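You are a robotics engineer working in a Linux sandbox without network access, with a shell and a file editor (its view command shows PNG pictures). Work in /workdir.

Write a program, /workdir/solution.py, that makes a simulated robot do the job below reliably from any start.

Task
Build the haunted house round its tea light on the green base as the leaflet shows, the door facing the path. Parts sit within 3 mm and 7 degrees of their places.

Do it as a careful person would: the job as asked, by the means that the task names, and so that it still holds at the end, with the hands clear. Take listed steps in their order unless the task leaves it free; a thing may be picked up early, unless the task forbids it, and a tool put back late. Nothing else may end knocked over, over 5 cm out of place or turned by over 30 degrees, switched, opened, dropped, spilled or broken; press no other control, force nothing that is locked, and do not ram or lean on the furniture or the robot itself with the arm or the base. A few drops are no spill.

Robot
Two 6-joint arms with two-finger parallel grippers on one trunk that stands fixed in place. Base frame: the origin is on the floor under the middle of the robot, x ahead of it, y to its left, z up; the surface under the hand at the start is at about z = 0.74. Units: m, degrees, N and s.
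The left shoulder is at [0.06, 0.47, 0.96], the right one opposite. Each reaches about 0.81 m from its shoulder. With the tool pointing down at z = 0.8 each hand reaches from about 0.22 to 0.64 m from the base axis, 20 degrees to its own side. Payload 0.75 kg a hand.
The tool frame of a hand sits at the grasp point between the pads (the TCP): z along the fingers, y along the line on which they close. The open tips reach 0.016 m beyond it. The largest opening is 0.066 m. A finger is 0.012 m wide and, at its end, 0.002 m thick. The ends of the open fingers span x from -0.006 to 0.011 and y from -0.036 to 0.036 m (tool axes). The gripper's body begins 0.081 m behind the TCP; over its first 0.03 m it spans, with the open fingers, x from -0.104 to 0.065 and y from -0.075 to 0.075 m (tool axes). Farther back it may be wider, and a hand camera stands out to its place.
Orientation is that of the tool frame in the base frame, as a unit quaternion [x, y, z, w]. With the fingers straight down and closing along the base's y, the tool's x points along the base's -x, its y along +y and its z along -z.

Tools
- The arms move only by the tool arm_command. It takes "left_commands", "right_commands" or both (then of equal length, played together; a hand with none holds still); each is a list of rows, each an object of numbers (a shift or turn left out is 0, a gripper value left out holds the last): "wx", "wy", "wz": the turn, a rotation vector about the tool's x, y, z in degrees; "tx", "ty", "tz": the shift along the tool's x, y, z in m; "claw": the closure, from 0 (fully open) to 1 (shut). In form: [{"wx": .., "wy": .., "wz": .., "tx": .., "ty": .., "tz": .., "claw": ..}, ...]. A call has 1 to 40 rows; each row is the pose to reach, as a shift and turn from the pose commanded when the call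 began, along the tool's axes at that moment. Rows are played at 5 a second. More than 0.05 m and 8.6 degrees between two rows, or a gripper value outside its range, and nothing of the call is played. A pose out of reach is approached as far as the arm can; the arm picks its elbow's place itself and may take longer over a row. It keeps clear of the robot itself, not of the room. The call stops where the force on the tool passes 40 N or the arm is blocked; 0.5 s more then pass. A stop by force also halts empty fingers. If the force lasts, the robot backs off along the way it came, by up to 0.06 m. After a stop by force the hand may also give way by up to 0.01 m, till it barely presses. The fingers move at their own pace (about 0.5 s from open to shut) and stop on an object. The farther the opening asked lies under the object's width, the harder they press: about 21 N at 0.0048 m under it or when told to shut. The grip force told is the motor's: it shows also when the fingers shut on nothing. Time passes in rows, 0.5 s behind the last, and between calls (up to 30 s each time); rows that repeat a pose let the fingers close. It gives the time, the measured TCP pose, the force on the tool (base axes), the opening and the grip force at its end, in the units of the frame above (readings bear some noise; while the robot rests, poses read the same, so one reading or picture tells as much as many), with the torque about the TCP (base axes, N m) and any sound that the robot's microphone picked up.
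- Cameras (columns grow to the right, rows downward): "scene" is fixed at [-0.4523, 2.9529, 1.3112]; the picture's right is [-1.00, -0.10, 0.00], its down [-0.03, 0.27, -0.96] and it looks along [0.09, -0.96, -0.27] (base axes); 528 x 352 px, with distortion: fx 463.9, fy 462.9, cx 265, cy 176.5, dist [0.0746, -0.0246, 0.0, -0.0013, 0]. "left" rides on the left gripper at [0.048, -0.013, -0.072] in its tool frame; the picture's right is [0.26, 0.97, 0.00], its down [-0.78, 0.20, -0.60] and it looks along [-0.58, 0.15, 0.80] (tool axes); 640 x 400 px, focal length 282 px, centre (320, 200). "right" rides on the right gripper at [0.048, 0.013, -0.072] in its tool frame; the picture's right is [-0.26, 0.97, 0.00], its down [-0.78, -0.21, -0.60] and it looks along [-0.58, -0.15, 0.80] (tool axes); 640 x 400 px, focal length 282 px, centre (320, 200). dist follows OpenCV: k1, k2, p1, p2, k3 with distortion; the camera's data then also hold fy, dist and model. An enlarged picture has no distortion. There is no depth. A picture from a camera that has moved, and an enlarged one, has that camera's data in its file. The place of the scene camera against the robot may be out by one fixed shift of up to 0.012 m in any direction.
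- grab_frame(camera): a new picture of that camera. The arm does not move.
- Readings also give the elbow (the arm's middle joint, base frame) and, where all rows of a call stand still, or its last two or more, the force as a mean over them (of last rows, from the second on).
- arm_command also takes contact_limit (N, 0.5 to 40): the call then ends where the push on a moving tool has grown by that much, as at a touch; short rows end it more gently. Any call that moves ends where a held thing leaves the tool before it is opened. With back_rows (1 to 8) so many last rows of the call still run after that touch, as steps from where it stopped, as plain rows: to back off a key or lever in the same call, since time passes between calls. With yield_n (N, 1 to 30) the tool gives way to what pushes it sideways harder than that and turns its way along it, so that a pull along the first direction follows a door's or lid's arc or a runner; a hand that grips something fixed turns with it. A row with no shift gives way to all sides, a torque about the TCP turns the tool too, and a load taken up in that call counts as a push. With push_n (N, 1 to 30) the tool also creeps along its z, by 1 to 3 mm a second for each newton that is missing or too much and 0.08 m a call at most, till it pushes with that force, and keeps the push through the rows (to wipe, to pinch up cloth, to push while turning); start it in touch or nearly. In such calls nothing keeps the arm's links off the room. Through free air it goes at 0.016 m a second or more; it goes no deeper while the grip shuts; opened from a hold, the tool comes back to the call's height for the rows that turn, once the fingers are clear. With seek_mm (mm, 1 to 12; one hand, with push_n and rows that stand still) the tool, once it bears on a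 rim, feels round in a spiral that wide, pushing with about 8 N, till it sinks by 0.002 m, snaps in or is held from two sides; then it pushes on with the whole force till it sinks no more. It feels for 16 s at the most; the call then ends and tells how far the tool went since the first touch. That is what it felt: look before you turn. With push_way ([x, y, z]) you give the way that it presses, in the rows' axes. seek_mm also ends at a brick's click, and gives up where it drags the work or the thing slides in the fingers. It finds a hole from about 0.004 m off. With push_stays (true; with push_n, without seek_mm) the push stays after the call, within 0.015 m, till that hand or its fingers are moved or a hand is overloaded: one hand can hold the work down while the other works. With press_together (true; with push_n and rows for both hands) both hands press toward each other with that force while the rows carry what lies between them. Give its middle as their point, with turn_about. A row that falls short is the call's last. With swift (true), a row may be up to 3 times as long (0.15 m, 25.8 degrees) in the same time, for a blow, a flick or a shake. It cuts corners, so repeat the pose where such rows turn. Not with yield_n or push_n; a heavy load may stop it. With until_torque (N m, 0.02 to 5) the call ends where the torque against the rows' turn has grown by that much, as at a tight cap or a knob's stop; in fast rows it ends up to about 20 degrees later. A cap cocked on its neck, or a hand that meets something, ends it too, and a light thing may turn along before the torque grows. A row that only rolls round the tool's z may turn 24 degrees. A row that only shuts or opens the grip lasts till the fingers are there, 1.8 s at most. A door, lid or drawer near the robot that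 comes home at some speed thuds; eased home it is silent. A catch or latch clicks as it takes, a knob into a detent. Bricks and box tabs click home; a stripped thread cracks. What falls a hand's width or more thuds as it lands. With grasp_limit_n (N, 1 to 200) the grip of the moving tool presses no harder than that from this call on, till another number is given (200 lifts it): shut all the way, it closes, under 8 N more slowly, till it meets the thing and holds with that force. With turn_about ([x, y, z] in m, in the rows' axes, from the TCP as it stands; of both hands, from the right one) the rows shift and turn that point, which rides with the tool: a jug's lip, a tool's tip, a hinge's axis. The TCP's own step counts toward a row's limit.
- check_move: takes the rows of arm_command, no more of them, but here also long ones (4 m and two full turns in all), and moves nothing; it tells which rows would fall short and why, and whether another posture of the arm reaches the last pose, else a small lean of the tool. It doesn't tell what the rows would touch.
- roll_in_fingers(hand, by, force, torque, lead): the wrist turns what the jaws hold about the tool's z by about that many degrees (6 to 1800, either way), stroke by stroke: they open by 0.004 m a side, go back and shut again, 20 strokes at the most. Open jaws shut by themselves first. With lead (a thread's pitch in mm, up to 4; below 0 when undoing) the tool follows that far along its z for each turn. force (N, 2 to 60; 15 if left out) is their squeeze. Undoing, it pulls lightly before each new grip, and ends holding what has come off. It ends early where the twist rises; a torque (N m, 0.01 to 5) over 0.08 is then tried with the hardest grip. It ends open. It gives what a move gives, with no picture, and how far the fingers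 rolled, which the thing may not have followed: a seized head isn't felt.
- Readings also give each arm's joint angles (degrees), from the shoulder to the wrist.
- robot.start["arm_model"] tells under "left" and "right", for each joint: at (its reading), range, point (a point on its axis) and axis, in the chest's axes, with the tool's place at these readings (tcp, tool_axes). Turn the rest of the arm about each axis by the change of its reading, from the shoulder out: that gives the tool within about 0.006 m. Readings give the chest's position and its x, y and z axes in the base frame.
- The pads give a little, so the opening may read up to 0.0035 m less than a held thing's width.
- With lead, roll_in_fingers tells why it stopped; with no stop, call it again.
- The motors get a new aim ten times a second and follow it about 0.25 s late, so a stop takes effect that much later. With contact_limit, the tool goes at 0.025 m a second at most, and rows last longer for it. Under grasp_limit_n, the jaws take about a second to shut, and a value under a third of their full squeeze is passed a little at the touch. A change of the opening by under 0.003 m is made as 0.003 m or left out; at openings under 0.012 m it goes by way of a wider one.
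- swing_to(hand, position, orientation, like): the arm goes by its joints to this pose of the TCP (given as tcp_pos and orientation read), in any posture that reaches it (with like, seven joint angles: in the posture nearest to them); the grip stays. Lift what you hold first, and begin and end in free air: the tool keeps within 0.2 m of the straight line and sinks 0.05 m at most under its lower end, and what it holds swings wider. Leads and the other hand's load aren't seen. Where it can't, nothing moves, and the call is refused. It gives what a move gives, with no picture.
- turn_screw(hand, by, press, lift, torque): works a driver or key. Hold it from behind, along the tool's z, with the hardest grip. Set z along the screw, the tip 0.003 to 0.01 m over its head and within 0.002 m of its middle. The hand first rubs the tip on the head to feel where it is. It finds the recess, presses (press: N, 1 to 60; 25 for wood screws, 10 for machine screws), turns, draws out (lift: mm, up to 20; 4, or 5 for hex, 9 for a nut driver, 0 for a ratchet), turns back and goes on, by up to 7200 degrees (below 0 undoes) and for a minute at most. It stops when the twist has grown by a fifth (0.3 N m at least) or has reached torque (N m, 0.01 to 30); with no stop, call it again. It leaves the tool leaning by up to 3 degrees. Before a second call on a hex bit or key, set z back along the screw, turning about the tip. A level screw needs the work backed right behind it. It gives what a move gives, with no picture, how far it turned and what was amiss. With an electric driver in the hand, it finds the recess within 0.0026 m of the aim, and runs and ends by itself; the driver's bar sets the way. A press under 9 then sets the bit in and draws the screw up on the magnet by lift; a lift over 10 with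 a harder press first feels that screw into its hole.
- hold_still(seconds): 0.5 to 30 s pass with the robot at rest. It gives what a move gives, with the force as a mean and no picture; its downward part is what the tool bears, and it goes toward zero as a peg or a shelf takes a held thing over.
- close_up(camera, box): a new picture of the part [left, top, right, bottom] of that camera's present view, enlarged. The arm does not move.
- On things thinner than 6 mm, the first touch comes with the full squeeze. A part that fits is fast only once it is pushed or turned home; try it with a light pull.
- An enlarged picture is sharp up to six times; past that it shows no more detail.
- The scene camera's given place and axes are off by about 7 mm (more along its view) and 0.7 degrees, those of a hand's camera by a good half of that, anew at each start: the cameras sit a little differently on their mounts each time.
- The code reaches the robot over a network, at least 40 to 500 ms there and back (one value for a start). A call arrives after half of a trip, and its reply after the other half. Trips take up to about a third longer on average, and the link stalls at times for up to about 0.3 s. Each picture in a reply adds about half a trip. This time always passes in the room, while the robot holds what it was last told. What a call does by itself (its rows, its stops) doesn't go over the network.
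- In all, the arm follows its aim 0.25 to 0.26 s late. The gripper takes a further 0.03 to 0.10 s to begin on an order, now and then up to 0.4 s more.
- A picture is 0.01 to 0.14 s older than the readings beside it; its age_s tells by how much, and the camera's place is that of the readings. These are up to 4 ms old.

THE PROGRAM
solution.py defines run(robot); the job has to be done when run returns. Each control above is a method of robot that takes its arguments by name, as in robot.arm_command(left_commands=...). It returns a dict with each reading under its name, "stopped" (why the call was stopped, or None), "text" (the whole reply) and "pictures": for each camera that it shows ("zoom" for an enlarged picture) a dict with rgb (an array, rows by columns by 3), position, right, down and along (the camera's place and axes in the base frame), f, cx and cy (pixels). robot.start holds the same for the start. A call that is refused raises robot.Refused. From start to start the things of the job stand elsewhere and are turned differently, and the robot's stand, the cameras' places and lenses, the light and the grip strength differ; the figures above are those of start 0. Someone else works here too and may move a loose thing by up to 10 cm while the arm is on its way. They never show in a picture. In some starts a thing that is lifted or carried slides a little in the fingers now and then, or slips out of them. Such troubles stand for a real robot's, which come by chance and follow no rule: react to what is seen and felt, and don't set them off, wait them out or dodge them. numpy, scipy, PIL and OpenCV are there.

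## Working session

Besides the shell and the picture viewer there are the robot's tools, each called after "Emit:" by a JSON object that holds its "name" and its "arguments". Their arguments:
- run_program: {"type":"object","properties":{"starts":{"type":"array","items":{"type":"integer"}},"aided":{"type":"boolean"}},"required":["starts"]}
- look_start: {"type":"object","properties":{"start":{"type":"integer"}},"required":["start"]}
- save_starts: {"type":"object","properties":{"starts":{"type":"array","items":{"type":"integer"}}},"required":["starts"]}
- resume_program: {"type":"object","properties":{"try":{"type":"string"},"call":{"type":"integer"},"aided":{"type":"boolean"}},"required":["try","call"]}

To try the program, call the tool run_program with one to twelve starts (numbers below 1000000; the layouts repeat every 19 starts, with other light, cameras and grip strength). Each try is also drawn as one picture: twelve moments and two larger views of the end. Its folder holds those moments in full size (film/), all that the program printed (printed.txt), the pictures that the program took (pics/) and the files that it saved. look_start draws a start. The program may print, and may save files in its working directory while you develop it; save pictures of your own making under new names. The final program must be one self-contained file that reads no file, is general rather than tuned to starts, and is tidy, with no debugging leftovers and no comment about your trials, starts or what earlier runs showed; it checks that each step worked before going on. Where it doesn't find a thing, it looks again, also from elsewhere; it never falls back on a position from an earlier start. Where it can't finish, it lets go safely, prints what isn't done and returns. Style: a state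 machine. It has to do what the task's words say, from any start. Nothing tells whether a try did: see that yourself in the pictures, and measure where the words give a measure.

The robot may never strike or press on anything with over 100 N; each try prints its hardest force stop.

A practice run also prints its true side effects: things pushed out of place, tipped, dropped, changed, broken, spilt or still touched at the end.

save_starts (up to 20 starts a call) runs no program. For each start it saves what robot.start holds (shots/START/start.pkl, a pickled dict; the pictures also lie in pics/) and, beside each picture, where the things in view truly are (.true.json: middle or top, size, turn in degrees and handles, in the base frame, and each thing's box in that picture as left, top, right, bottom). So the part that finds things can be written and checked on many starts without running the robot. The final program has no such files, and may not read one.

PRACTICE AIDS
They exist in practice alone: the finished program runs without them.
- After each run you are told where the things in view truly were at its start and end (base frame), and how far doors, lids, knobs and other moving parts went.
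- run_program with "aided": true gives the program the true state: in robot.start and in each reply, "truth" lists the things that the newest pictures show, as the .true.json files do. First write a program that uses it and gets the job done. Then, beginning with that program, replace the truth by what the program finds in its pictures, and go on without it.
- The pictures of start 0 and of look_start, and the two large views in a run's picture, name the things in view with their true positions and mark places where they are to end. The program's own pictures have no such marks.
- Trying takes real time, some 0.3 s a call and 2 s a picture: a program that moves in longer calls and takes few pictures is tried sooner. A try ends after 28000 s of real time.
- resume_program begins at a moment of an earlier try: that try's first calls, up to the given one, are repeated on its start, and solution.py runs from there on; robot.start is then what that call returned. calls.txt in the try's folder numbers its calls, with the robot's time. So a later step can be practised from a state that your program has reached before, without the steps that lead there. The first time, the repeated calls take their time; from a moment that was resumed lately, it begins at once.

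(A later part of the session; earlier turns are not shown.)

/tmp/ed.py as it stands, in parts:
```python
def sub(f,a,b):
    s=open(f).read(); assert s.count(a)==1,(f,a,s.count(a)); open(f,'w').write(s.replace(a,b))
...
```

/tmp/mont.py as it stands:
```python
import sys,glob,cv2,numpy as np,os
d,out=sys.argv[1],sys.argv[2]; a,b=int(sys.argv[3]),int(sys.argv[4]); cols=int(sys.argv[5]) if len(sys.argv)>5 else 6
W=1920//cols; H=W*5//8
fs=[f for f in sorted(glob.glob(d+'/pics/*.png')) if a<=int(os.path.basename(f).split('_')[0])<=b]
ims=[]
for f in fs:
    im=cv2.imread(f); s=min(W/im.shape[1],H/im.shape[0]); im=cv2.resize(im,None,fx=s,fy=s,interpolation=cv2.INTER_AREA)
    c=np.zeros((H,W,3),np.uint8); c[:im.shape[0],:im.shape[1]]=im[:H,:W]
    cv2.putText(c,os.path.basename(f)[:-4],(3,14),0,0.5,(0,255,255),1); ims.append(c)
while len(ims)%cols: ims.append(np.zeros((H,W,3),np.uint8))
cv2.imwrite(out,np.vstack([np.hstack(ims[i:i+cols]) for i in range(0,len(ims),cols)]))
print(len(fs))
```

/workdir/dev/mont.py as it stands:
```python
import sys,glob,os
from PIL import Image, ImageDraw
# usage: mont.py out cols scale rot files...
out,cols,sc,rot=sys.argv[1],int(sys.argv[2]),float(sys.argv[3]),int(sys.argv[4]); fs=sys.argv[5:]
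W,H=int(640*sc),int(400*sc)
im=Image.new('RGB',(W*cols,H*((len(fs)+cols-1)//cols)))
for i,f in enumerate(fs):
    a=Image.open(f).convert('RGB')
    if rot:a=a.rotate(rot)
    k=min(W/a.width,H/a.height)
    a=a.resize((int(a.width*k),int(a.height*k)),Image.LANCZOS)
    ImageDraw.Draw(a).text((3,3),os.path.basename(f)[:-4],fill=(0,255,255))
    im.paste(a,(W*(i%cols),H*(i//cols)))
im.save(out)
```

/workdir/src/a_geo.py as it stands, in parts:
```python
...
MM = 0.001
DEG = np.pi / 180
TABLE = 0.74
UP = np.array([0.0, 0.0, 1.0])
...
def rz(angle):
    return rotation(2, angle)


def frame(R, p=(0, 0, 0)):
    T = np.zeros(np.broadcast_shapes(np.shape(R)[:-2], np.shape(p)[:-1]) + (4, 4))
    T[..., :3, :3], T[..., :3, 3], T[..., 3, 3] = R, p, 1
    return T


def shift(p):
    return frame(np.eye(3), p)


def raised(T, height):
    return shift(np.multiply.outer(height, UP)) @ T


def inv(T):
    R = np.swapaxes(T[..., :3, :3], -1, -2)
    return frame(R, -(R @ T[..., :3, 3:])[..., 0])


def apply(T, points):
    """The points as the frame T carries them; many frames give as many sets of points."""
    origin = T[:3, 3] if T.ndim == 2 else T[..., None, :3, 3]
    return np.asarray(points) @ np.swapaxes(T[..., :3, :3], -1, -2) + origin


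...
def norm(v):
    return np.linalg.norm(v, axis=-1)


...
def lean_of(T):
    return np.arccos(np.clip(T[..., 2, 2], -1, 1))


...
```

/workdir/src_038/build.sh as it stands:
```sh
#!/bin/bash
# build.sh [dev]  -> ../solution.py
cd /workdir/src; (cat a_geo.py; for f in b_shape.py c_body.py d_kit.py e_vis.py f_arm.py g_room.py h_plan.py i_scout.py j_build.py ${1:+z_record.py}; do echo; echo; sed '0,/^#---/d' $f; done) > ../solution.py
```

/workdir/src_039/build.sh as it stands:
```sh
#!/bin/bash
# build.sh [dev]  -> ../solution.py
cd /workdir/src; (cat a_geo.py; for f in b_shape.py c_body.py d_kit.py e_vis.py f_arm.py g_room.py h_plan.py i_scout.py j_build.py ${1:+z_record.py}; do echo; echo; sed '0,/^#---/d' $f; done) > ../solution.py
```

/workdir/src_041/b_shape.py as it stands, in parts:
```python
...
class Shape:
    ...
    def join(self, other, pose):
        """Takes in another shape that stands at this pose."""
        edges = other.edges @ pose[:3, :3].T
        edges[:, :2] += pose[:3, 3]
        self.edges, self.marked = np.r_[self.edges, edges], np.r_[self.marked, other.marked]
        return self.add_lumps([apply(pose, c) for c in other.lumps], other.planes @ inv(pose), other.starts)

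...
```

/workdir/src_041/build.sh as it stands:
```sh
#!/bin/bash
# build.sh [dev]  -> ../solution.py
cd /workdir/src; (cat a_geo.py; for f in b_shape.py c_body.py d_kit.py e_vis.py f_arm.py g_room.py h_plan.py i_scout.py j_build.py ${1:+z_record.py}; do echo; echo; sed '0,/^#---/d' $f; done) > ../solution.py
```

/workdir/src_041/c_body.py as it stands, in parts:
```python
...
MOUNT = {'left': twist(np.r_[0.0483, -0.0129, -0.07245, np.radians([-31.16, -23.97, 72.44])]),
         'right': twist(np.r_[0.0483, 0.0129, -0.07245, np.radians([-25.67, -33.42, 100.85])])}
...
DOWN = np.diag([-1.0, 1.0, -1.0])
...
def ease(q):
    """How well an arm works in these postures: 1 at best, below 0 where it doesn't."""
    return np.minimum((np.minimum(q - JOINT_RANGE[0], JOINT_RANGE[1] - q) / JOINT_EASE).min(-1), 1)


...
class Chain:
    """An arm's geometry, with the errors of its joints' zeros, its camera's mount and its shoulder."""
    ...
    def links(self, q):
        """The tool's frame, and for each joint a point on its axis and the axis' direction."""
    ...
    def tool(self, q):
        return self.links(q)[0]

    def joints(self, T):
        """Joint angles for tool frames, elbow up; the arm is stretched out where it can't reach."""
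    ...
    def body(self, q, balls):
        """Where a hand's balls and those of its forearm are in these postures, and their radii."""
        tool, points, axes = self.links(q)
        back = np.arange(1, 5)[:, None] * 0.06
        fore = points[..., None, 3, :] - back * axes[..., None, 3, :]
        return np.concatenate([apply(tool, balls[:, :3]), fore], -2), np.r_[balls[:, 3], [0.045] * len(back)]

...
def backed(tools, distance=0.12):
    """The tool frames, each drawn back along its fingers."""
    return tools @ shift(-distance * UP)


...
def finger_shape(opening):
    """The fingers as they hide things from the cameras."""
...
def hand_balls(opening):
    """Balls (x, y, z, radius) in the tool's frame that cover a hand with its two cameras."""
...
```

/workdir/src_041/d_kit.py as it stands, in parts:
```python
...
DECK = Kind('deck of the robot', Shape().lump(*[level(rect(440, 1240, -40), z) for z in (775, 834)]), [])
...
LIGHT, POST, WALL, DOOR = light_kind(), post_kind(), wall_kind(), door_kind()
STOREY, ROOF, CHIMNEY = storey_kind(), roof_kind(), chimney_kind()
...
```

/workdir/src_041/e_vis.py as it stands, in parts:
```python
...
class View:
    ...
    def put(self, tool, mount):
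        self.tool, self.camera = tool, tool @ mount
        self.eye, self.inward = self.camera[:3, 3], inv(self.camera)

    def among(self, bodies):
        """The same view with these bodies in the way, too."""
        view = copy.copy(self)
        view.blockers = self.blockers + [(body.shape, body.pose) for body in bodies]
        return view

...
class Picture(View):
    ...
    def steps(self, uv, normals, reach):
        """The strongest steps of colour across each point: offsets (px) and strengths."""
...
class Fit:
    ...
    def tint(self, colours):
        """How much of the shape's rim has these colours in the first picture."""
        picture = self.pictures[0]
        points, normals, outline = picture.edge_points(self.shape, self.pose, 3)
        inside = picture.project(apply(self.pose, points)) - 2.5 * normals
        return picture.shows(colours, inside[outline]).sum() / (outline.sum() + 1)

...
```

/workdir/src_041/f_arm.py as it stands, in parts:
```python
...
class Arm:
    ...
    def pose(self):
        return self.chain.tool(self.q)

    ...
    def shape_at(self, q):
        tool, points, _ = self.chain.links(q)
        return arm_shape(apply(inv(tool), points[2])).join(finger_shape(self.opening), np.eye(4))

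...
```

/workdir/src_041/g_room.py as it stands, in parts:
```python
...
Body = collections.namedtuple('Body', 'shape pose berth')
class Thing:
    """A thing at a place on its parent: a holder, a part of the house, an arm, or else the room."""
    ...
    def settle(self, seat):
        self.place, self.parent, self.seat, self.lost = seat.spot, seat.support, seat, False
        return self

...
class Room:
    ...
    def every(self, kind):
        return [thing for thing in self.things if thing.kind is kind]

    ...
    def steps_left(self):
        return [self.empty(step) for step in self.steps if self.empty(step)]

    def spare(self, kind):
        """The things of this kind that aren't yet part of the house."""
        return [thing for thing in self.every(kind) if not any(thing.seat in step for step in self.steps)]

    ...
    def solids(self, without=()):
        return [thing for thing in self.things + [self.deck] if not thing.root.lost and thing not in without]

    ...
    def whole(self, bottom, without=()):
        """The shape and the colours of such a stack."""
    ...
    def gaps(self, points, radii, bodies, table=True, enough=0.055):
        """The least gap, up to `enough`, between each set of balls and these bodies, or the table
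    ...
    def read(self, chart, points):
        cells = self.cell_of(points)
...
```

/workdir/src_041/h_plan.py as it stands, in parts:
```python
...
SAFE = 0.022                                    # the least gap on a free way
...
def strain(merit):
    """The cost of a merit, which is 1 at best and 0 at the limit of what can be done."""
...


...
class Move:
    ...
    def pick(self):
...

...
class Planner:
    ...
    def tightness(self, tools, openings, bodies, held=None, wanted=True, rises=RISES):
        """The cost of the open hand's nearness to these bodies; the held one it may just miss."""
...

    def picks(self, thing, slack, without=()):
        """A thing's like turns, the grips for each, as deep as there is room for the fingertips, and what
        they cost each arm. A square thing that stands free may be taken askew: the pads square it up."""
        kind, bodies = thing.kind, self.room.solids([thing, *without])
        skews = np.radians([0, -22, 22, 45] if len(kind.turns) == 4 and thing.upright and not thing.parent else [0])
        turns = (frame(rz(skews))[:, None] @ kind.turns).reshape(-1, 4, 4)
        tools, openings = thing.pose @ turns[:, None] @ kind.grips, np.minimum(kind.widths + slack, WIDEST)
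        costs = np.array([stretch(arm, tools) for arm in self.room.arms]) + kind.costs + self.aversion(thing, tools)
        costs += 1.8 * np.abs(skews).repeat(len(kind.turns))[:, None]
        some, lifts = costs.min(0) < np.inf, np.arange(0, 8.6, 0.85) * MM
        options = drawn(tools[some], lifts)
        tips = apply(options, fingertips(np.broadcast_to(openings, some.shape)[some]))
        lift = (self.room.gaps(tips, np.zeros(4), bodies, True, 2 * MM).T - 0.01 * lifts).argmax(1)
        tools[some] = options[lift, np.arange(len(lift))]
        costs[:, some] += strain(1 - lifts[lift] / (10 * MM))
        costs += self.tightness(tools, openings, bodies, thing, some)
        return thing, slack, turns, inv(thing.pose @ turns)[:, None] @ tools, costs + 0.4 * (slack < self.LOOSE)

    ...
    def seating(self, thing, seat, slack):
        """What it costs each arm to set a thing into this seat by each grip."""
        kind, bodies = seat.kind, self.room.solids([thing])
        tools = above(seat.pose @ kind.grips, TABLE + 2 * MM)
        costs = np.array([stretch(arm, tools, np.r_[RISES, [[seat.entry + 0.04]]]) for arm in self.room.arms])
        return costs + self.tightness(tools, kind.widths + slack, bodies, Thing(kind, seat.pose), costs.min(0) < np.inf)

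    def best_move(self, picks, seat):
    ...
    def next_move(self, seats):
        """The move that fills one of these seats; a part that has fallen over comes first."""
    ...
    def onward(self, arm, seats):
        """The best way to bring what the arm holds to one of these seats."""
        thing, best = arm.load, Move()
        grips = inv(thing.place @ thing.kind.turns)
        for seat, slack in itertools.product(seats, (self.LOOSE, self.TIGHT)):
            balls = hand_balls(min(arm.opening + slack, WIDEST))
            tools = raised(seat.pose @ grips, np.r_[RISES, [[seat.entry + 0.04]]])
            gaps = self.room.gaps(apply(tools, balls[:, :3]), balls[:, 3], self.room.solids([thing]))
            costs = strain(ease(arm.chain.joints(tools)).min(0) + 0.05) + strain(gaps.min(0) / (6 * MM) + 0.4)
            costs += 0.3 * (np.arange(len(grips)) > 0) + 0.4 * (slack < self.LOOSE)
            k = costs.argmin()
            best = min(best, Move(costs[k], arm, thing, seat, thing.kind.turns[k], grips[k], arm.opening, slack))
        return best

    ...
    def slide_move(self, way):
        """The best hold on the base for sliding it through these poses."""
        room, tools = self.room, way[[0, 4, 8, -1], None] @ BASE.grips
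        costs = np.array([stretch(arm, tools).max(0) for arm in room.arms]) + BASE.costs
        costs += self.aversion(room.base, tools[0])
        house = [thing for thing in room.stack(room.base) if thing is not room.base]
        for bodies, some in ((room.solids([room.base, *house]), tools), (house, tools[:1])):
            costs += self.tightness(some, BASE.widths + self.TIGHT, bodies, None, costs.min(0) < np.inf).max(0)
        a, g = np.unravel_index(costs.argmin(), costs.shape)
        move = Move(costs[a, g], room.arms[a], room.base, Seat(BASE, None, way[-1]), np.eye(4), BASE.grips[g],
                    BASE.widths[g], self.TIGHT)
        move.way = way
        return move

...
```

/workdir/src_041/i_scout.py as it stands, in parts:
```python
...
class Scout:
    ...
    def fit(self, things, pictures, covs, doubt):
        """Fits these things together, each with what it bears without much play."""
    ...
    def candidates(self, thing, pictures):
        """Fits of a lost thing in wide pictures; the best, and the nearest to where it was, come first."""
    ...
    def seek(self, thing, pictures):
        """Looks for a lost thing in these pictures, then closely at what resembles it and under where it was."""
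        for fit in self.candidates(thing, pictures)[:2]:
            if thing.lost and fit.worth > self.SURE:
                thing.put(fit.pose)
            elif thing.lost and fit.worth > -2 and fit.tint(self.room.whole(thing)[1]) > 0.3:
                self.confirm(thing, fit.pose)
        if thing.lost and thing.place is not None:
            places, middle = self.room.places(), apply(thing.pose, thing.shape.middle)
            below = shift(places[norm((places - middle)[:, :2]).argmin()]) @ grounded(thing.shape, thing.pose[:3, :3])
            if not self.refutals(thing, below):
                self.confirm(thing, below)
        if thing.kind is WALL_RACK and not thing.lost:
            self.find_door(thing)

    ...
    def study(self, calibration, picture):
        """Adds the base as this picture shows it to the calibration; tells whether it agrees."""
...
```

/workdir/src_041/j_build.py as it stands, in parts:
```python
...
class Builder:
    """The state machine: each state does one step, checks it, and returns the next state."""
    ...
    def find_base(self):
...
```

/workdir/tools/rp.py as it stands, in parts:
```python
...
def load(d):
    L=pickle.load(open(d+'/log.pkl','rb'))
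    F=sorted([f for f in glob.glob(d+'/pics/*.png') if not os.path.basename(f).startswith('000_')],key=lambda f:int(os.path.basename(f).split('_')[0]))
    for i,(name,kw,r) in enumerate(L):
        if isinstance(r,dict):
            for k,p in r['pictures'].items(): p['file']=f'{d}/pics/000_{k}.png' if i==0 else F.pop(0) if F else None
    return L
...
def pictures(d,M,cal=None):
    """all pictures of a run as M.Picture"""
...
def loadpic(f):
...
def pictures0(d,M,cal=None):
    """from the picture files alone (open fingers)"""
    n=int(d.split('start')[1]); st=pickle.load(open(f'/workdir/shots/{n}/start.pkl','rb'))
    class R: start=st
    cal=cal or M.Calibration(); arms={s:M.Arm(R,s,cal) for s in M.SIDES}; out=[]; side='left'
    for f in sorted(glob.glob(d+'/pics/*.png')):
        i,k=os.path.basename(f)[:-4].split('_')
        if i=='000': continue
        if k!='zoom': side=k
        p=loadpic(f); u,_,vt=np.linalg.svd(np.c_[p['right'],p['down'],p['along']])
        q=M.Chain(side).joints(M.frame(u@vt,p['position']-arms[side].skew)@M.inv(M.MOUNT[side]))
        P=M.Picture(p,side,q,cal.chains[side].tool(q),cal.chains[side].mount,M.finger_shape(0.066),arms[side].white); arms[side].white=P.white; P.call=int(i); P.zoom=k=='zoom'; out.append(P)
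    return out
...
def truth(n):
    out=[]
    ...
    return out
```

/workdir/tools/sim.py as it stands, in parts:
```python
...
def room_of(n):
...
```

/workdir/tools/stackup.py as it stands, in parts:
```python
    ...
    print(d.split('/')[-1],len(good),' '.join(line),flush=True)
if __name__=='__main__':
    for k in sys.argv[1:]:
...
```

```bash
cd /workdir/tools; export OMP_NUM_THREADS=1; cat > t199.py <<'E'
from rp import *
import j_build as M, time
from j_build import *
def setup(d,nz=11):
    class R: start=pickle.load(open('/workdir/shots/9/start.pkl','rb')); Refused=KeyError
    b=Builder(R); room=b.room; cal=b.calibration; arms={a.side:a for a in room.arms}
    def mk(f,side):
        p=loadpic(f); u,_,vt=np.linalg.svd(np.c_[p['right'],p['down'],p['along']])
        q=M.Chain(side).joints(M.frame(u@vt,p['position'])@M.inv(M.MOUNT[side]))
        P=M.Picture(p,side,q,cal.chains[side].tool(q),cal.chains[side].mount,M.finger_shape(0.066),arms[side].white); arms[side].white=P.white; P.call=os.path.basename(f)[:-4]
        return P.among([room.deck])
    F=[f for f in sorted(glob.glob(d+'/pics/*.png')) if '000_' not in f]
    b.pictures=[mk(f,f[:-4].split('_')[-1]) for f in F[:10]]
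    b.find_base()
    for P in b.pictures: b.scout.study(cal,P)
    for k,f in enumerate(F[10:20]): b.scout.study(cal,mk(f,'left' if k<5 else 'right'))
    for P in b.pictures:
        chain=cal.chains[P.side]; P.put(chain.tool(P.q),chain.mount)
    return b,mk,F
if __name__=='__main__':
    b,mk,F=setup('/workdir/runs/041_start199'); room=b.room
    print(len(b.calibration.views),room.base.pose[:3,3])
    for th in room.things[1:9]:
        t=time.time(); C=b.scout.candidates(th,b.pictures)
        print(th.kind.name,round(time.time()-t,1),[(f.pose[:2,3].round(3).tolist(),round(f.worth,1),round(f.share,2),round(f.tint(room.whole(th)[1]),2),f.pictures[0].call) for f in C],flush=True)
        if th.kind is not LIGHT: th.put(C[0].pose)
        else: break
E
python t199.py 2>&1 | sed 's/np.float64//g'
```

```text
17 [0.31 0.06 0.74]
leaflet 1.9 [([0.534, -0.034], (12.2), (0.78), (0.33), '017_right'), ([0.541, 0.021], (-3.1), (0.49), (0.18), '027_right'), ([0.529, 0.077], (-3.5), (0.49), (0.16), '007_left'), ([0.827, -0.402], (-12.6), (0.21), (0.15), '010_left'), ([0.629, -0.264], (-15.5), (0.23), (0.29), '010_left')]
wall holder 4.0 [([0.346, 0.245], (7.7), (0.75), (0.87), '015_left'), ([0.617, 0.149], (-5.3), (0.31), (0.61), '007_left'), ([0.725, -0.173], (-6.0), (0.21), (0.68), '027_right'), ([0.355, 0.214], (-7.0), (0.36), (0.62), '025_right'), ([0.536, 0.294], (-11.3), (0.27), (0.5), '022_right')]
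post holder 9.9 [([0.313, -0.206], (8.6), (0.76), (0.8), '005_left'), ([0.682, -0.647], (-3.5), (0.39), (0.45), '007_left'), ([0.753, -0.155], (-6.0), (0.19), (0.49), '027_right'), ([0.619, 0.06], (-7.0), (0.27), (0.31), '010_left'), ([0.391, 0.287], (-9.8), (0.29), (0.55), '025_right')]
upper storey 6.6 [([0.535, 0.286], (8.1), (0.83), (0.99), '020_right'), ([0.663, -0.135], (-0.0), (0.0), (0.0), '022_right'), ([0.656, -0.584], (-1.2), (0.47), (0.19), '010_left'), ([0.308, -0.473], (-4.0), (0.36), (0.35), '005_left'), ([0.558, 0.269], (-7.8), (0.29), (0.94), '025_right')]
roof 7.1 [([0.474, 0.394], (8.3), (0.86), (0.96), '005_left'), ([0.631, 0.08], (1.8), (0.85), (0.0), '010_left'), ([0.698, -0.568], (0.8), (0.6), (0.44), '007_left'), ([0.491, 0.391], (-3.7), (0.41), (0.65), '020_right'), ([0.152, 0.201], (-4.3), (0.3), (0.92), '017_right')]
tea light 5.7 [([0.39, -0.474], (2.6), (0.79), (0.32), '027_right'), ([0.784, -0.557], (-0.8), (0.45), (0.39), '017_right'), ([0.218, 0.391], (-0.9), (0.45), (0.69), '012_left'), ([0.285, 0.015], (-1.3), (0.48), (0.68), '017_right'), ([0.689, 0.177], (-1.5), (0.41), (0.77), '007_left')]
```

```bash
cd /workdir/tools; export OMP_NUM_THREADS=1; cat dry.py; grep -n -A6 "^def backed\|^def drawn" ../src/*.py | head -30; python - <<'E'
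from rp import *
for x in truth(4): print(x['name'],np.round(x['centre'],3).tolist(),end='; ')
E
cd ..; python /tmp/mont.py runs/041_start194 pics/m194.png 0 135 8
```

```text
"""the whole state machine on a true room with a perfect arm and no vision: tests ways"""
from sim import *
import j_build as J, f_arm
from j_build import *
def dry(n):
    room=room_of(n)
    class R: start=pickle.load(open(f'/workdir/shots/{n}/start.pkl','rb')); Refused=KeyError
    b=Builder(R); b.room=room; b.planner=Planner(room); b.scout=Scout(room,b.planner); b.calibration.views=[1]; st=dict(calls=0,noway=0,rot=0,mingap=1)
    def travel(s,route,pace=.04,opening=None):
        st['calls']+=1; st['rot']+=np.abs(np.diff(np.r_[[s.q],route],axis=0)).max(1).sum(); s.q=np.array(route[-1])
        P,r=s.chain.body(s.q,s.balls()); st['mingap']=min(st['mingap'],room.gaps(P,r,[room.other(s)],False))
    def grip(s,o): s.width=o or b.move.width; s.opening=s.width
    def to(s,tip,goal,*a): s.q=s.chain.joints(shift(goal-apply(s.pose,tip))@s.pose); return 0
    Arm.travel,Arm.grip,Arm.home_in,Arm.lower,Arm.relax=travel,grip,to,to,lambda s:0
    Scout.look=lambda *a:None; Scout.refit=lambda *a:True; Scout.recheck=lambda *a:True; Scout.gauge=lambda s,parts,p:[(1,0,1)]*len(parts)
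    def sight(s,*a):
        m=b.move
        P=np.r_[m.thing.points()]; st.setdefault('seen',[]).append(room.other(m.arm).view().among(room.solids([m.thing])+[m.arm]).sees(P).mean()); return 1,1
    Scout.sight=sight
    def insp(s): s.unsure=False; return s.choose if room.steps_left() else s.park
    Builder.inspect=insp
    way=Planner.way
    def w(s,a,g):
        o=way(s,a,g); st['noway']+=not o; return o
    b.planner.way=lambda a,g:w(b.planner,a,g)
    low=b.planner.low_route; st['low']=[]
    def lw(a,s,g):
        t=time.time(); r=low(a,s,g); z=apply(a.chain.tool(np.array([s]+(r or [g])))@a.load.place,a.load.shape.corners)[...,2].min(1)-TABLE
        st['low'].append(f"{a.load.kind.name[:4]}:{'' if r else 'NO '}{z.mean()*1000:.0f}/{z.max()*1000:.0f}/{time.time()-t:.1f}s"); return r
    b.planner.low_route=lw
    if os.environ.get('V'):
        ap=b.approach
        def approach():
            m=b.move; print(f' {time.time()-t0:.0f}s',m.thing.kind.name,m.arm.side,'%.2f'%m.cost,'w%.0f'%(m.width*1000),'tilt %.0f>%.0f'%(tilt(m.pick),tilt(m.seat.pose@m.grip) if m.seat else 0),m.thing.pose[:3,3]*1000,'l%.0f'%(lean_of(m.thing.pose)/DEG),'->',m.seat.pose[:3,3]*1000,'l%.0f'%(lean_of(m.seat.pose)/DEG),flush=True); return ap()
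        b.approach=approach
    b.survey=b.choose; t0=time.time(); b.run()
    print(n,'calls',st['calls'],'noway',st['noway'],'rot %.0f'%(st['rot']/DEG),'mingap %.0f'%(st['mingap']*1000),'seen',np.array(st.get('seen',[])).round(1),'%.0fs'%(time.time()-t0),' '.join(st['low']),'site',room.base.pose[:2,3]*1000,flush=True)
for n in map(int,sys.argv[1:]): dry(n)
../src/c_body.py:109:def backed(tools, distance=0.12):
../src/c_body.py-110-    """The tool frames, each drawn back along its fingers."""
../src/c_body.py-111-    return tools @ shift(-distance * UP)
../src/c_body.py-112-
../src/c_body.py-113-
../src/c_body.py:114:def drawn(tools, distance):
../src/c_body.py-115-    """The tool frames, each drawn up as steeply as can be with neither finger nearing the other's place."""
../src/c_body.py-116-    closing = tools[..., :3, 1]
../src/c_body.py-117-    return shift(np.multiply.outer(distance, unit(UP - closing * closing[..., 2:]))) @ tools
../src/c_body.py-118-
../src/c_body.py-119-
../src/c_body.py-120-@functools.lru_cache
graveyard base [0.53, 0.162, 0.749]; battery tea light [0.345, 0.138, 0.758]; window wall [0.494, 0.328, 0.776]; window wall [0.462, 0.333, 0.776]; window wall [0.43, 0.338, 0.776]; door wall [0.399, 0.343, 0.776]; grooved corner post [0.479, -0.036, 0.782]; grooved corner post [0.498, -0.076, 0.782]; grooved corner post [0.517, -0.116, 0.782]; grooved corner post [0.535, -0.156, 0.782]; upper storey [0.641, 0.451, 0.768]; slate roof [0.333, 0.444, 0.758]; chimney [0.401, -0.219, 0.747]; roof bat [0.472, -0.157, 0.775]; gravestone [0.379, -0.095, 0.766]; dead tree [0.435, -0.079, 0.778]; 35
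```

View /workdir/pics/m194.png

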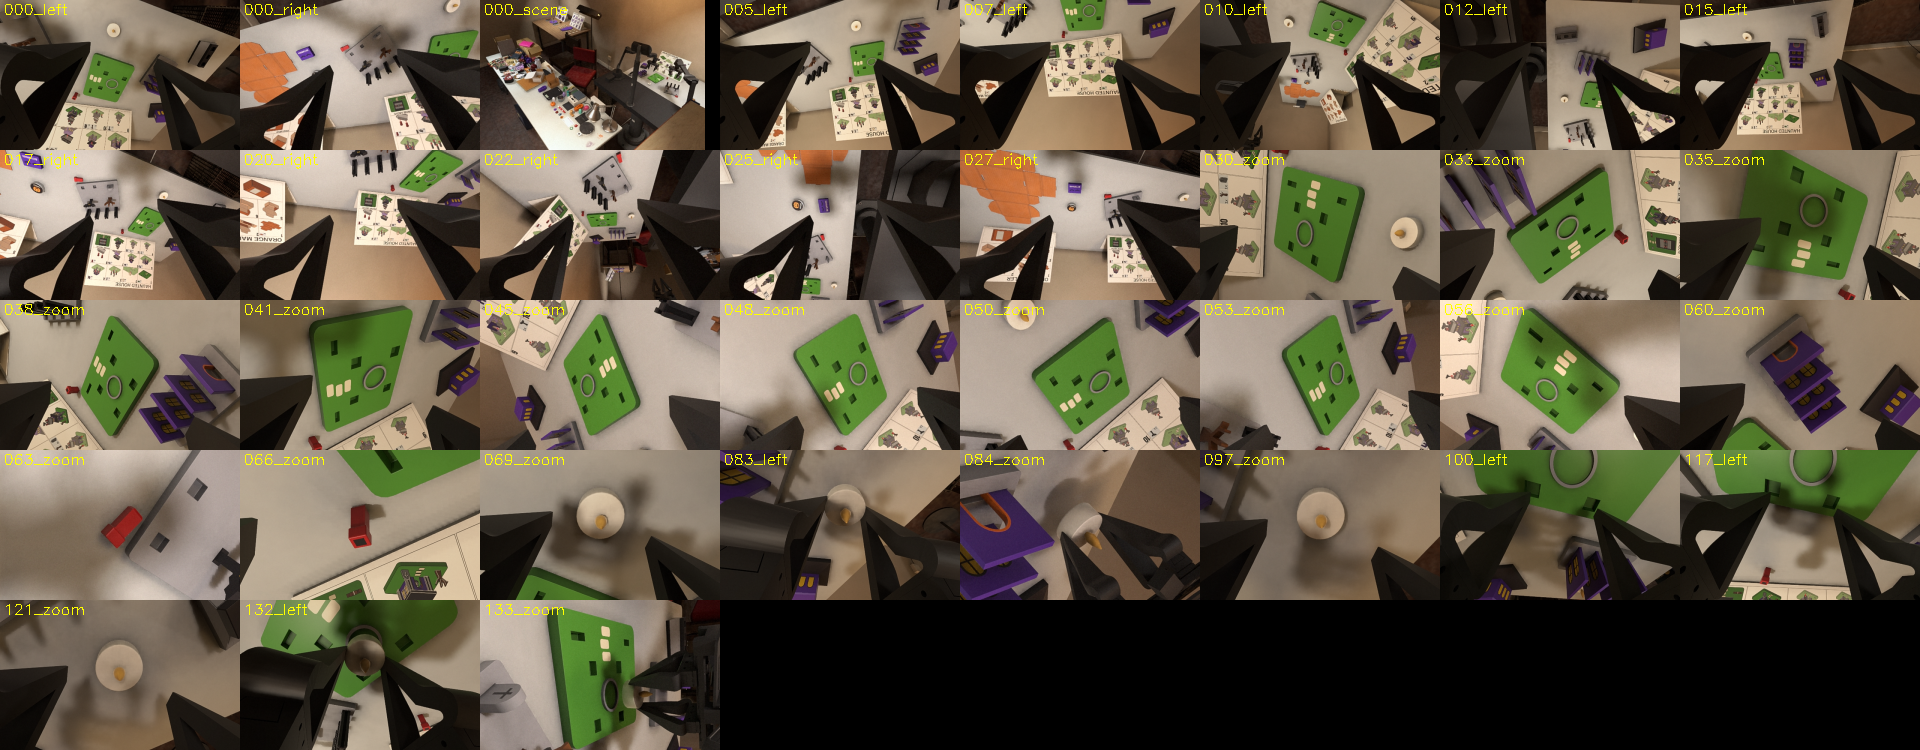

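```bash
cd /workdir/tools; export OMP_NUM_THREADS=1; cat sim.py | head -40; cat > t194.py <<'E'
from sim import *
from rp import loadpic
from j_build import *
d='/workdir/runs/041_start194/pics/'
def q_of(name,side):
    p=loadpic(d+name+'.png'); u,_,vt=np.linalg.svd(np.c_[p['right'],p['down'],p['along']])
    return Chain(side).joints(frame(u@vt,p['position'])@inv(MOUNT[side]))
def house4():
    room=room_of(4); pl=Planner(room); L,R=room.arms
    room.base.put(frame(rz(np.radians(-90-3.2)),(0.388,0.099,TABLE)))
    for step in room.steps[:6]:
        for seat in step: room.spare(seat.kind)[0].settle(seat)
    return room,pl
if __name__=='__main__':
    room,pl=house4(); L,R=room.arms
    print([ (t.kind.name,(t.pose[:3,3]*1000).round().tolist()) for t in room.things])
    NO=np.zeros((0,4))
    q=q_of('674_zoom','left'); T=L.chain.tool(q); print('hover',T[:3,3],lean_of(T@frame(DOWN))/DEG,q/DEG)
    ch=room.every(CHIMNEY); ch.sort(key=lambda t:t.upright); 
    seats=room.steps_left()[0]; print([(s.kind.name,s.pose[:3,3]) for s in seats])
    ch[0].settle(max(seats,key=lambda s:s.pose[1,3]))
    for h in (0,0.01,0.02,0.03,0.04,0.06): print(h, room.gaps(*L.chain.body(L.chain.joints(raised(T,-h)),NO),room.solids(),False))
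    m=pl.next_move(room.steps_left()[0]); print(m.arm.side,m.cost,m.pick[:3,3],lean_of(m.pick@frame(DOWN))/DEG, room.gaps(*m.arm.chain.body(m.arm.chain.joints(m.pick),NO),room.solids(),False))
    print(L.chain.body(L.chain.joints(m.pick),NO)[0], L.chain.links(L.chain.joints(m.pick))[1])
    qr,ql=q_of('636_right','right'),q_of('637_zoom','left'); TR,TL=R.chain.tool(qr),L.chain.tool(ql)@shift(0.12*UP)
    print('giver',TR,'taker',TL,sep='\n'); ql=L.chain.joints(TL); L.opening=0.016; R.opening=0.03
    for b in np.linspace(0,0.12,7):
        q=R.chain.joints(backed(TR,b)); print(b,room.gaps(*R.chain.body(q,hand_balls(0.03)[:18]),[Body(L.shape_at(ql),TL,0)],False),room.gaps(*R.chain.body(q,hand_balls(0.03)[18:]),[Body(L.shape_at(ql),TL,0)],False), room.gaps(*L.chain.body(ql,hand_balls(0.016)[:18]),[Body(R.shape_at(q),backed(TR,b),0)],False),ease(q))
E
python t194.py 2>&1 | sed 's/np.float64//g'
```

```text
"""offline rooms from the truth"""
from rp import *
import h_plan as M,time
from h_plan import *
K={'graveyard base':BASE,'battery tea light':LIGHT,'upper storey':STOREY,'slate roof':ROOF,'chimney':CHIMNEY}
def room_of(n):
    class R: start=pickle.load(open(f'/workdir/shots/{n}/start.pkl','rb'))
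    cal=Calibration(); arms=[Arm(R,s,cal) for s in SIDES]; room=Room(arms); T=truth(n)
    for a in arms: a.q=overviews(a)[0]
    P=lambda t:frame(rz(t['yaw']*DEG),t['centre'][:2]+[TABLE])
    for t in T:
        if t['name'] in K:
            next(x for x in room.every(K[t['name']]) if x.lost).put(P(t))
    posts=[t for t in T if 'corner post' in t['name']]; p=P(posts[0]); p[:2,3]=np.mean([t['centre'][:2] for t in posts],0); room.every(POST_RACK)[0].put(p@spot(0,-58))
    walls=[t for t in T if t['name']=='window wall']; d=[t for t in T if t['name']=='door wall']
    room.every(WALL_RACK)[0].put(P(d[0])@spot(0,48) if d else P(min(walls,key=lambda t:t['centre'][0]))@spot(0,16))
    if n==4:
        c=room.every(CHIMNEY); c[0].put(shift([.399,-.2195,TABLE])@frame(rz(100*DEG))@CHIMNEY.rests[1]); c[1].put(frame(rz(.3),[.626,.058,TABLE]))
    C=np.vstack([apply(t.pose,t.shape.corners) for t in room.solids()]); C=C[(C[:,1]>-.16)&(C[:,1]<.28)]
    room.leaflet.put(frame(rz(-np.pi/2),[max(C[:,0].max()+.035,.57),.06,TABLE]))
    X=room.cells; room.bare[:]=((X[:,0]>.2)&(X[:,1]>-.42)&(X[:,1]<.45)).reshape(room.bare.shape); room.chart([])
    for t in room.things:
        if t.lost:
            f=room.leeway(room.solids()).ravel(); t.put(shift(X[np.argmax(np.minimum(f,.05)-.1*norm(X-[.4,-.2 if t.kind is CHIMNEY else .3,TABLE]))]))
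    return room
def draw(room,text,extra=[]):
    k=330; im=np.full((int(.62*k),int(1.1*k),3),255,np.uint8); px=lambda p:np.c_[(0.6-p[:,1])*k,(0.8-p[:,0])*k].astype(np.int32)
    col={BASE:(60,160,60),WALL:(140,40,200),DOOR:(255,120,0),STOREY:(140,40,200),ROOF:(70,70,90),CHIMNEY:(230,0,0),POST_RACK:(170,170,170),WALL_RACK:(170,170,170),LIGHT:(255,200,0),LEAFLET:(220,220,200)}
    for t in room.solids(): cv2.fillConvexPoly(im,cv2.convexHull(px(apply(t.pose,t.shape.corners))),col.get(t.kind,(0,0,0)))
    cv2.polylines(im,[px(apply(room.base.pose,np.array([[0,0,0],[0,-.07,0]])))],False,(255,255,255),2)
    for t in extra: cv2.polylines(im,[cv2.convexHull(px(apply(t.pose,t.shape.corners)))],True,(0,0,255))
    cv2.putText(im,text,(4,16),0,0.5,(0,0,0)); im[-1]=0; im[:,-1]=0; return im
def do(m): m.thing.settle(m.seat)
def tilt(T): return lean_of(T@frame(DOWN))/DEG
if __name__=='__main__':
  ims=[]
  for n in map(int,sys.argv[2:]):
    room=room_of(n); pl=Planner(room); t0=time.time(); old=[]; line=''
    for m in pl.arrangement():
        old.append(Thing(m.thing.kind,m.thing.pose)); do(m); line+=f' {m.thing.kind.name} {m.arm.side[0]} {m.cost:.2f} t{tilt(m.grip):.0f} w{m.width*1000:.0f}'
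[('base', [388.0, 99.0, 740.0]), ('leaflet', [670.0, 60.0, 740.0]), ('wall holder', [447.0, 336.0, 740.0]), ('post holder', [455.0, -121.0, 740.0]), ('upper storey', [408.0, 98.0, 814.0]), ('roof', [408.0, 98.0, 864.0]), ('tea light', [408.0, 98.0, 754.0]), ('chimney', [402.0, -235.0, 746.0]), ('chimney', [626.0, 58.0, 740.0]), ('door wall', [372.0, 100.0, 754.0]), ('window wall', [410.0, 134.0, 754.0]), ('window wall', [444.0, 96.0, 754.0]), ('window wall', [406.0, 62.0, 754.0]), ('post', [374.0, 136.0, 744.0]), ('post', [446.0, 132.0, 744.0]), ('post', [370.0, 64.0, 744.0]), ('post', [442.0, 60.0, 744.0]), ('tree', [436.0, -80.0, 744.0]), ('bat', [472.0, -157.0, 744.0]), ('gravestone', [379.0, -95.0, 744.0])]
hover [0.61 0.05 0.85] 42.06685224486075 [-41.49  55.73  49.07  24.4   37.89 146.48]
[('chimney', array([0.41, 0.12, 0.89])), ('chimney', array([0.41, 0.07, 0.89]))]
0 0.0514427227520365
0.01 0.0426473375573216
0.02 0.03379450929576751
0.03 0.0248850423414025
0.04 0.018684808606980907
0.06 0.0062760900786515
left 0.9332950967322082 [0.62 0.06 0.77] 40.00000000000001 0.025240806780146896
[[0.49 0.19 0.95]
 [0.45 0.22 0.97]
 [0.4  0.25 1.  ]
 [0.35 0.28 1.02]] [[0.06 0.47 0.96]
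 [0.06 0.47 0.96]
 [0.31 0.31 1.04]
 [0.54 0.16 0.92]
 [0.54 0.16 0.92]
 [0.54 0.16 0.92]]
giver
[[-0.95 -0.09 -0.29  0.3 ]
 [-0.3   0.35  0.89 -0.1 ]
 [ 0.03  0.93 -0.36  0.87]
 [ 0.    0.    0.    1.  ]]
taker
[[ 0.03 -0.99  0.16  0.3 ]
 [-0.86 -0.1  -0.5  -0.09]
 [ 0.51 -0.12 -0.85  0.88]
 [ 0.    0.    0.    1.  ]]
0.0 0.02807605055860004 -0.006940678523461023 0.016320978331323597 1.0
0.02 0.031749108865033314 -0.0009830489673681594 0.0358195194592405 1.0
0.04 0.042719261701165114 0.01607910508510204 0.055 1.0
0.06 0.055 0.035507735568718536 0.055 1.0
0.08 0.055 0.05493636605233524 0.055 1.0
0.1 0.055 0.055 0.055 1.0
0.12 0.055 0.055 0.055 1.0
```

```bash
cd /workdir/src; python - <<'E'
exec(open('/tmp/ed.py').read())
sub('h_plan.py','''    def picks(self, thing, slack, without=()):''','''    def forearm(self, arm, tools, bodies):
        """How clear, up to 1, the arm's forearm is of these bodies at these tool frames."""
        points, radii = arm.chain.body(arm.chain.joints(tools), np.zeros((0, 4)))
        return self.room.gaps(points, radii, [body for body in bodies if body.kind is not DECK], False, SAFE) / SAFE

    def overreach(self, tools, bodies):
        """What it costs each arm to reach over these bodies to these tool frames."""
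        return np.array([strain(self.forearm(arm, tools, bodies) - 0.2) - strain(0.8) for arm in self.room.arms])

    def picks(self, thing, slack, without=()):''')
sub('h_plan.py','''        costs[:, some] += strain(1 - lifts[lift] / (10 * MM))
''','''        costs[:, some] += strain(1 - lifts[lift] / (10 * MM)) + self.overreach(tools[some], bodies)
''')
sub('h_plan.py','''        return costs + self.tightness(tools, kind.widths + slack, bodies, Thing(kind, seat.pose), costs.min(0) < np.inf)
''','''        costs += self.overreach(tools, bodies)
        return costs + self.tightness(tools, kind.widths + slack, bodies, Thing(kind, seat.pose), costs.min(0) < np.inf)
''')
sub('h_plan.py','''            costs += 0.3 * (np.arange(len(grips)) > 0) + 0.4 * (slack < self.LOOSE)
''','''            costs += strain(self.forearm(arm, tools[0], self.room.solids([thing])))
            costs += 0.3 * (np.arange(len(grips)) > 0) + 0.4 * (slack < self.LOOSE)
''')
sub('h_plan.py','''        for bodies, some in ((room.solids([room.base, *house]), tools), (house, tools[:1])):
''','''        costs += self.overreach(tools[0], house)
        for bodies, some in ((room.solids([room.base, *house]), tools), (house, tools[:1])):
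''')
# simpler: one merit, zero 5 mm before the touch
sub('h_plan.py','''    def forearm(self, arm, tools, bodies):
        """How clear, up to 1, the arm's forearm is of these bodies at these tool frames."""
        points, radii = arm.chain.body(arm.chain.joints(tools), np.zeros((0, 4)))
        return self.room.gaps(points, radii, [body for body in bodies if body.kind is not DECK], False, SAFE) / SAFE

    def overreach(self, tools, bodies):
        """What it costs each arm to reach over these bodies to these tool frames."""
        return np.array([strain(self.forearm(arm, tools, bodies) - 0.2) - strain(0.8) for arm in self.room.arms])
''','''    def overreach(self, tools, bodies, least=5 * MM):
        """What the nearness of its forearm to these bodies costs each arm at these tool frames."""
        room, bodies = self.room, [body for body in bodies if body.kind is not DECK]
        forearms = [arm.chain.body(arm.chain.joints(tools), np.zeros((0, 4))) for arm in room.arms]
        return strain((np.array([room.gaps(*balls, bodies, False) for balls in forearms]) - least) / SAFE)
''')
sub('h_plan.py','''            costs += strain(self.forearm(arm, tools[0], self.room.solids([thing])))
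''','''            costs += self.overreach(tools[0], self.room.solids([thing]), 0)[self.room.arms.index(arm)]
''')
sub('i_scout.py','''        for fit in self.candidates(thing, pictures)[:2]:
            if thing.lost and fit.worth > self.SURE:
                thing.put(fit.pose)
            elif thing.lost and fit.worth > -2 and''','''        for fit in self.candidates(thing, pictures)[:max(2, len(pictures))]:
            if thing.lost and fit.worth > self.SURE:
                thing.put(fit.pose)
            elif thing.lost and fit.worth > -2 and''')
E
cd ../tools; export OMP_NUM_THREADS=1
python - <<'E'
s=open('dry.py').read()
s=s.replace("st=dict(calls=0,noway=0,rot=0,mingap=1)","st=dict(calls=0,noway=0,rot=0,mingap=1,fore=(1,''))")
s=s.replace("s.q=s.chain.joints(shift(goal-apply(s.pose,tip))@s.pose); return 0","s.q=s.chain.joints(shift(goal-apply(s.pose,tip))@s.pose); st['fore']=min(st['fore'],(round(float(room.gaps(*s.chain.body(s.q,np.zeros((0,4))),room.solids([room.deck]),False)),3),b.move.thing.kind.name)); return 0")
s=s.replace("""'seen',np.array(st.get('seen',[])).round(1),'%.0fs'%(time.time()-t0),' '.join(st['low']),""","""'fore',st['fore'],'%.0fs'%(time.time()-t0),""")
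open('dry.py','w').write(s)
E
python t194.py 2>&1 | grep -A1 "^left\|^right" | head -3
(for n in 4 0 2 6 8 10 12 14 16 18; do python dry.py $n; done > /tmp/dryA.txt 2>&1 &) ; 
cat > tl.py <<'E'
from t199 import *
import sys
for d in sys.argv[1:]:
    try:
        b,mk,F=setup(d); room=b.room; th=room.every(LIGHT)[0]
        C=b.scout.candidates(th,b.pictures); T=[x['centre'][:2] for x in truth(int(d.split('start')[1])) if 'tea' in x['name']] or [[.22,.39]]
        print(d[-8:],len(b.calibration.views),' '.join(('*' if norm(f.pose[:2,3]-T[0])<0.035 else '')+'%.1f/%.2f'%(f.worth,f.tint(LIGHT.colours)) for f in C),flush=True)
    except Exception as e: print(d,e)
E
timeout 280 python tl.py ../runs/041_start{199,192,204,202,197,191} ../runs/039_start{180,185,189,183,184,187} ../runs/041_start{193,194,195,196,198,200,201} 2>&1; cat /tmp/dryA.txt
```

```text
left 0.9396892305850519 [0.62 0.06 0.77] 40.00000000000001 0.025240806780146896
[[0.49 0.19 0.95]
start199 17 2.6/0.32 *-0.9/0.69 -1.3/0.68 -2.7/0.71 -4.2/0.61
start192 16 *2.7/0.86 2.0/0.32 -1.6/0.92 -2.3/0.64 -4.3/0.69
../runs/041_start204 type object 'R' has no attribute 'grab_frame'
start202 15 6.1/0.60 1.4/0.13 -0.3/0.47 -1.0/0.84 -4.2/0.67
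start197 15 *3.5/0.97 2.1/0.38 0.3/0.95 -1.9/0.94 -2.8/0.81
start191 15 *3.9/0.70 1.3/0.33 -0.3/0.67 -2.2/0.73 -2.4/0.43
start180 17 *3.3/0.59 2.1/0.12 -0.4/0.64 -1.2/0.87 -3.2/0.87
start185 16 *2.9/0.71 2.0/0.22 1.9/0.30 -1.9/0.61 -2.7/0.60
start189 18 *3.3/0.62 1.9/0.24 -1.9/0.62 -1.9/0.71 -2.2/0.64
start183 15 6.2/0.61 1.8/0.12 -0.6/0.23 -0.9/0.53 -2.9/0.93
start184 15 *4.0/0.98 1.4/0.41 -1.3/0.65 -1.4/0.60 -1.9/0.94
start187 16 *4.0/0.97 1.0/0.23 0.3/0.35 -1.5/0.59 *-1.8/0.29
start193 17 *2.5/0.69 1.3/0.28 0.7/0.64 -0.8/0.92 -2.8/0.86
start194 17 *6.3/0.56 1.7/0.39 0.4/0.24 -0.6/0.09 -1.9/0.37
start195 16 *5.9/0.59 3.0/0.29 -1.7/0.48 -1.9/0.37 -3.7/0.79
start196 17 *5.4/0.62 2.2/0.24 1.4/0.43 -0.0/0.76 -2.1/0.57
start198 16 2.2/0.39 *0.5/0.93 -0.1/0.76 -0.1/0.51 -1.6/0.92
start200 16 *4.1/0.62 1.7/0.46 -0.6/0.50 -0.7/0.89 -0.9/0.89
start201 15 *4.2/0.60 2.9/0.30 0.2/0.90 -0.4/0.72 -0.8/0.58
The house is built.
4 calls 147 noway 0 rot 5879 mingap 1 fore (0.055, 'base') 68s site [320.  40.]
The house is built.
0 calls 134 noway 0 rot 5482 mingap 22 fore (0.055, 'base') 36s site [340. -20.]
The house is built.
2 calls 133 noway 0 rot 5156 mingap 27 fore (0.055, 'base') 41s site [320.  40.]
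```

```bash
cd /workdir/src; python - <<'E'
exec(open('/tmp/ed.py').read())
sub('i_scout.py','fit.worth > -2 and','fit.worth > -3.5 and')
E
./build.sh; cd ..; diff <(cat src_041/{h_plan,i_scout}.py) <(cat src/{h_plan,i_scout}.py); awk 'length>120' solution.py | wc -l; python -m pyflakes solution.py 2>/dev/null; python -c "import ast;ast.parse(open('solution.py').read())"; wc -l solution.py; cd tools; export OMP_NUM_THREADS=1; for n in 13 15 17 1 3; do python dry.py $n; done 2>&1; cat /tmp/dryA.txt
```

```text
80a81,86
>     def overreach(self, tools, bodies, least=5 * MM):
>         """What the nearness of its forearm to these bodies costs each arm at these tool frames."""
>         room, bodies = self.room, [body for body in bodies if body.kind is not DECK]
>         forearms = [arm.chain.body(arm.chain.joints(tools), np.zeros((0, 4))) for arm in room.arms]
>         return strain((np.array([room.gaps(*balls, bodies, False) for balls in forearms]) - least) / SAFE)
> 
95c101
<         costs[:, some] += strain(1 - lifts[lift] / (10 * MM))
---
>         costs[:, some] += strain(1 - lifts[lift] / (10 * MM)) + self.overreach(tools[some], bodies)
110a117
>         costs += self.overreach(tools, bodies)
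209a217
>             costs += self.overreach(tools[0], self.room.solids([thing]), 0)[self.room.arms.index(arm)]
355a364
>         costs += self.overreach(tools[0], house)
720c729
<         for fit in self.candidates(thing, pictures)[:2]:
---
>         for fit in self.candidates(thing, pictures)[:max(2, len(pictures))]:
723c732
<             elif thing.lost and fit.worth > -2 and fit.tint(self.room.whole(thing)[1]) > 0.3:
---
>             elif thing.lost and fit.worth > -3.5 and fit.tint(self.room.whole(thing)[1]) > 0.3:
0
2741 solution.py
The house is built.
13 calls 136 noway 2 rot 4933 mingap 29 fore (0.016, 'tree') 41s site [340. 140.]
The house is built.
15 calls 136 noway 2 rot 5796 mingap 22 fore (0.014, 'tree') 43s site [360.  60.]
The house is built.
17 calls 136 noway 0 rot 5243 mingap 34 fore (0.055, 'base') 46s site [320.  -0.]
The house is built.
1 calls 136 noway 2 rot 6639 mingap 25 fore (0.055, 'base') 59s site [360.  40.]
The house is built.
3 calls 133 noway 1 rot 4425 mingap 33 fore (0.017, 'tree') 37s site [340.  80.]
The house is built.
4 calls 147 noway 0 rot 5879 mingap 1 fore (0.055, 'base') 68s site [320.  40.]
The house is built.
0 calls 134 noway 0 rot 5482 mingap 22 fore (0.055, 'base') 36s site [340. -20.]
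The house is built.
2 calls 133 noway 0 rot 5156 mingap 27 fore (0.055, 'base') 41s site [320.  40.]
The house is built.
6 calls 132 noway 0 rot 5756 mingap 11 fore (0.055, 'base') 39s site [380.   0.]
The house is built.
8 calls 141 noway 1 rot 6157 mingap 31 fore (0.008, 'tree') 44s site [360. 100.]
The house is built.
10 calls 122 noway 0 rot 5808 mingap 11 fore (0.02, 'tree') 45s site [360.  80.]
The house is built.
12 calls 137 noway 0 rot 5170 mingap 8 fore (0.055, 'base') 34s site [340. -20.]
The house is built.
14 calls 160 noway 3 rot 6523 mingap 36 fore (0.038, 'tree') 49s site [380.  60.]
The house is built.
16 calls 139 noway 1 rot 5334 mingap 34 fore (0.019, 'tree') 42s site [360. 140.]
```

```bash
cd /workdir; cp -r src src_042; cp solution.py /tmp/solution_042.py; grep -c "_DROPS\|pickle\|open(" solution.py; cat /tmp/dryA.txt | tail -2; pkill -f dry.py
```

```text
0
The house is built.
16 calls 139 noway 1 rot 5334 mingap 34 fore (0.019, 'tree') 42s site [360. 140.]
```

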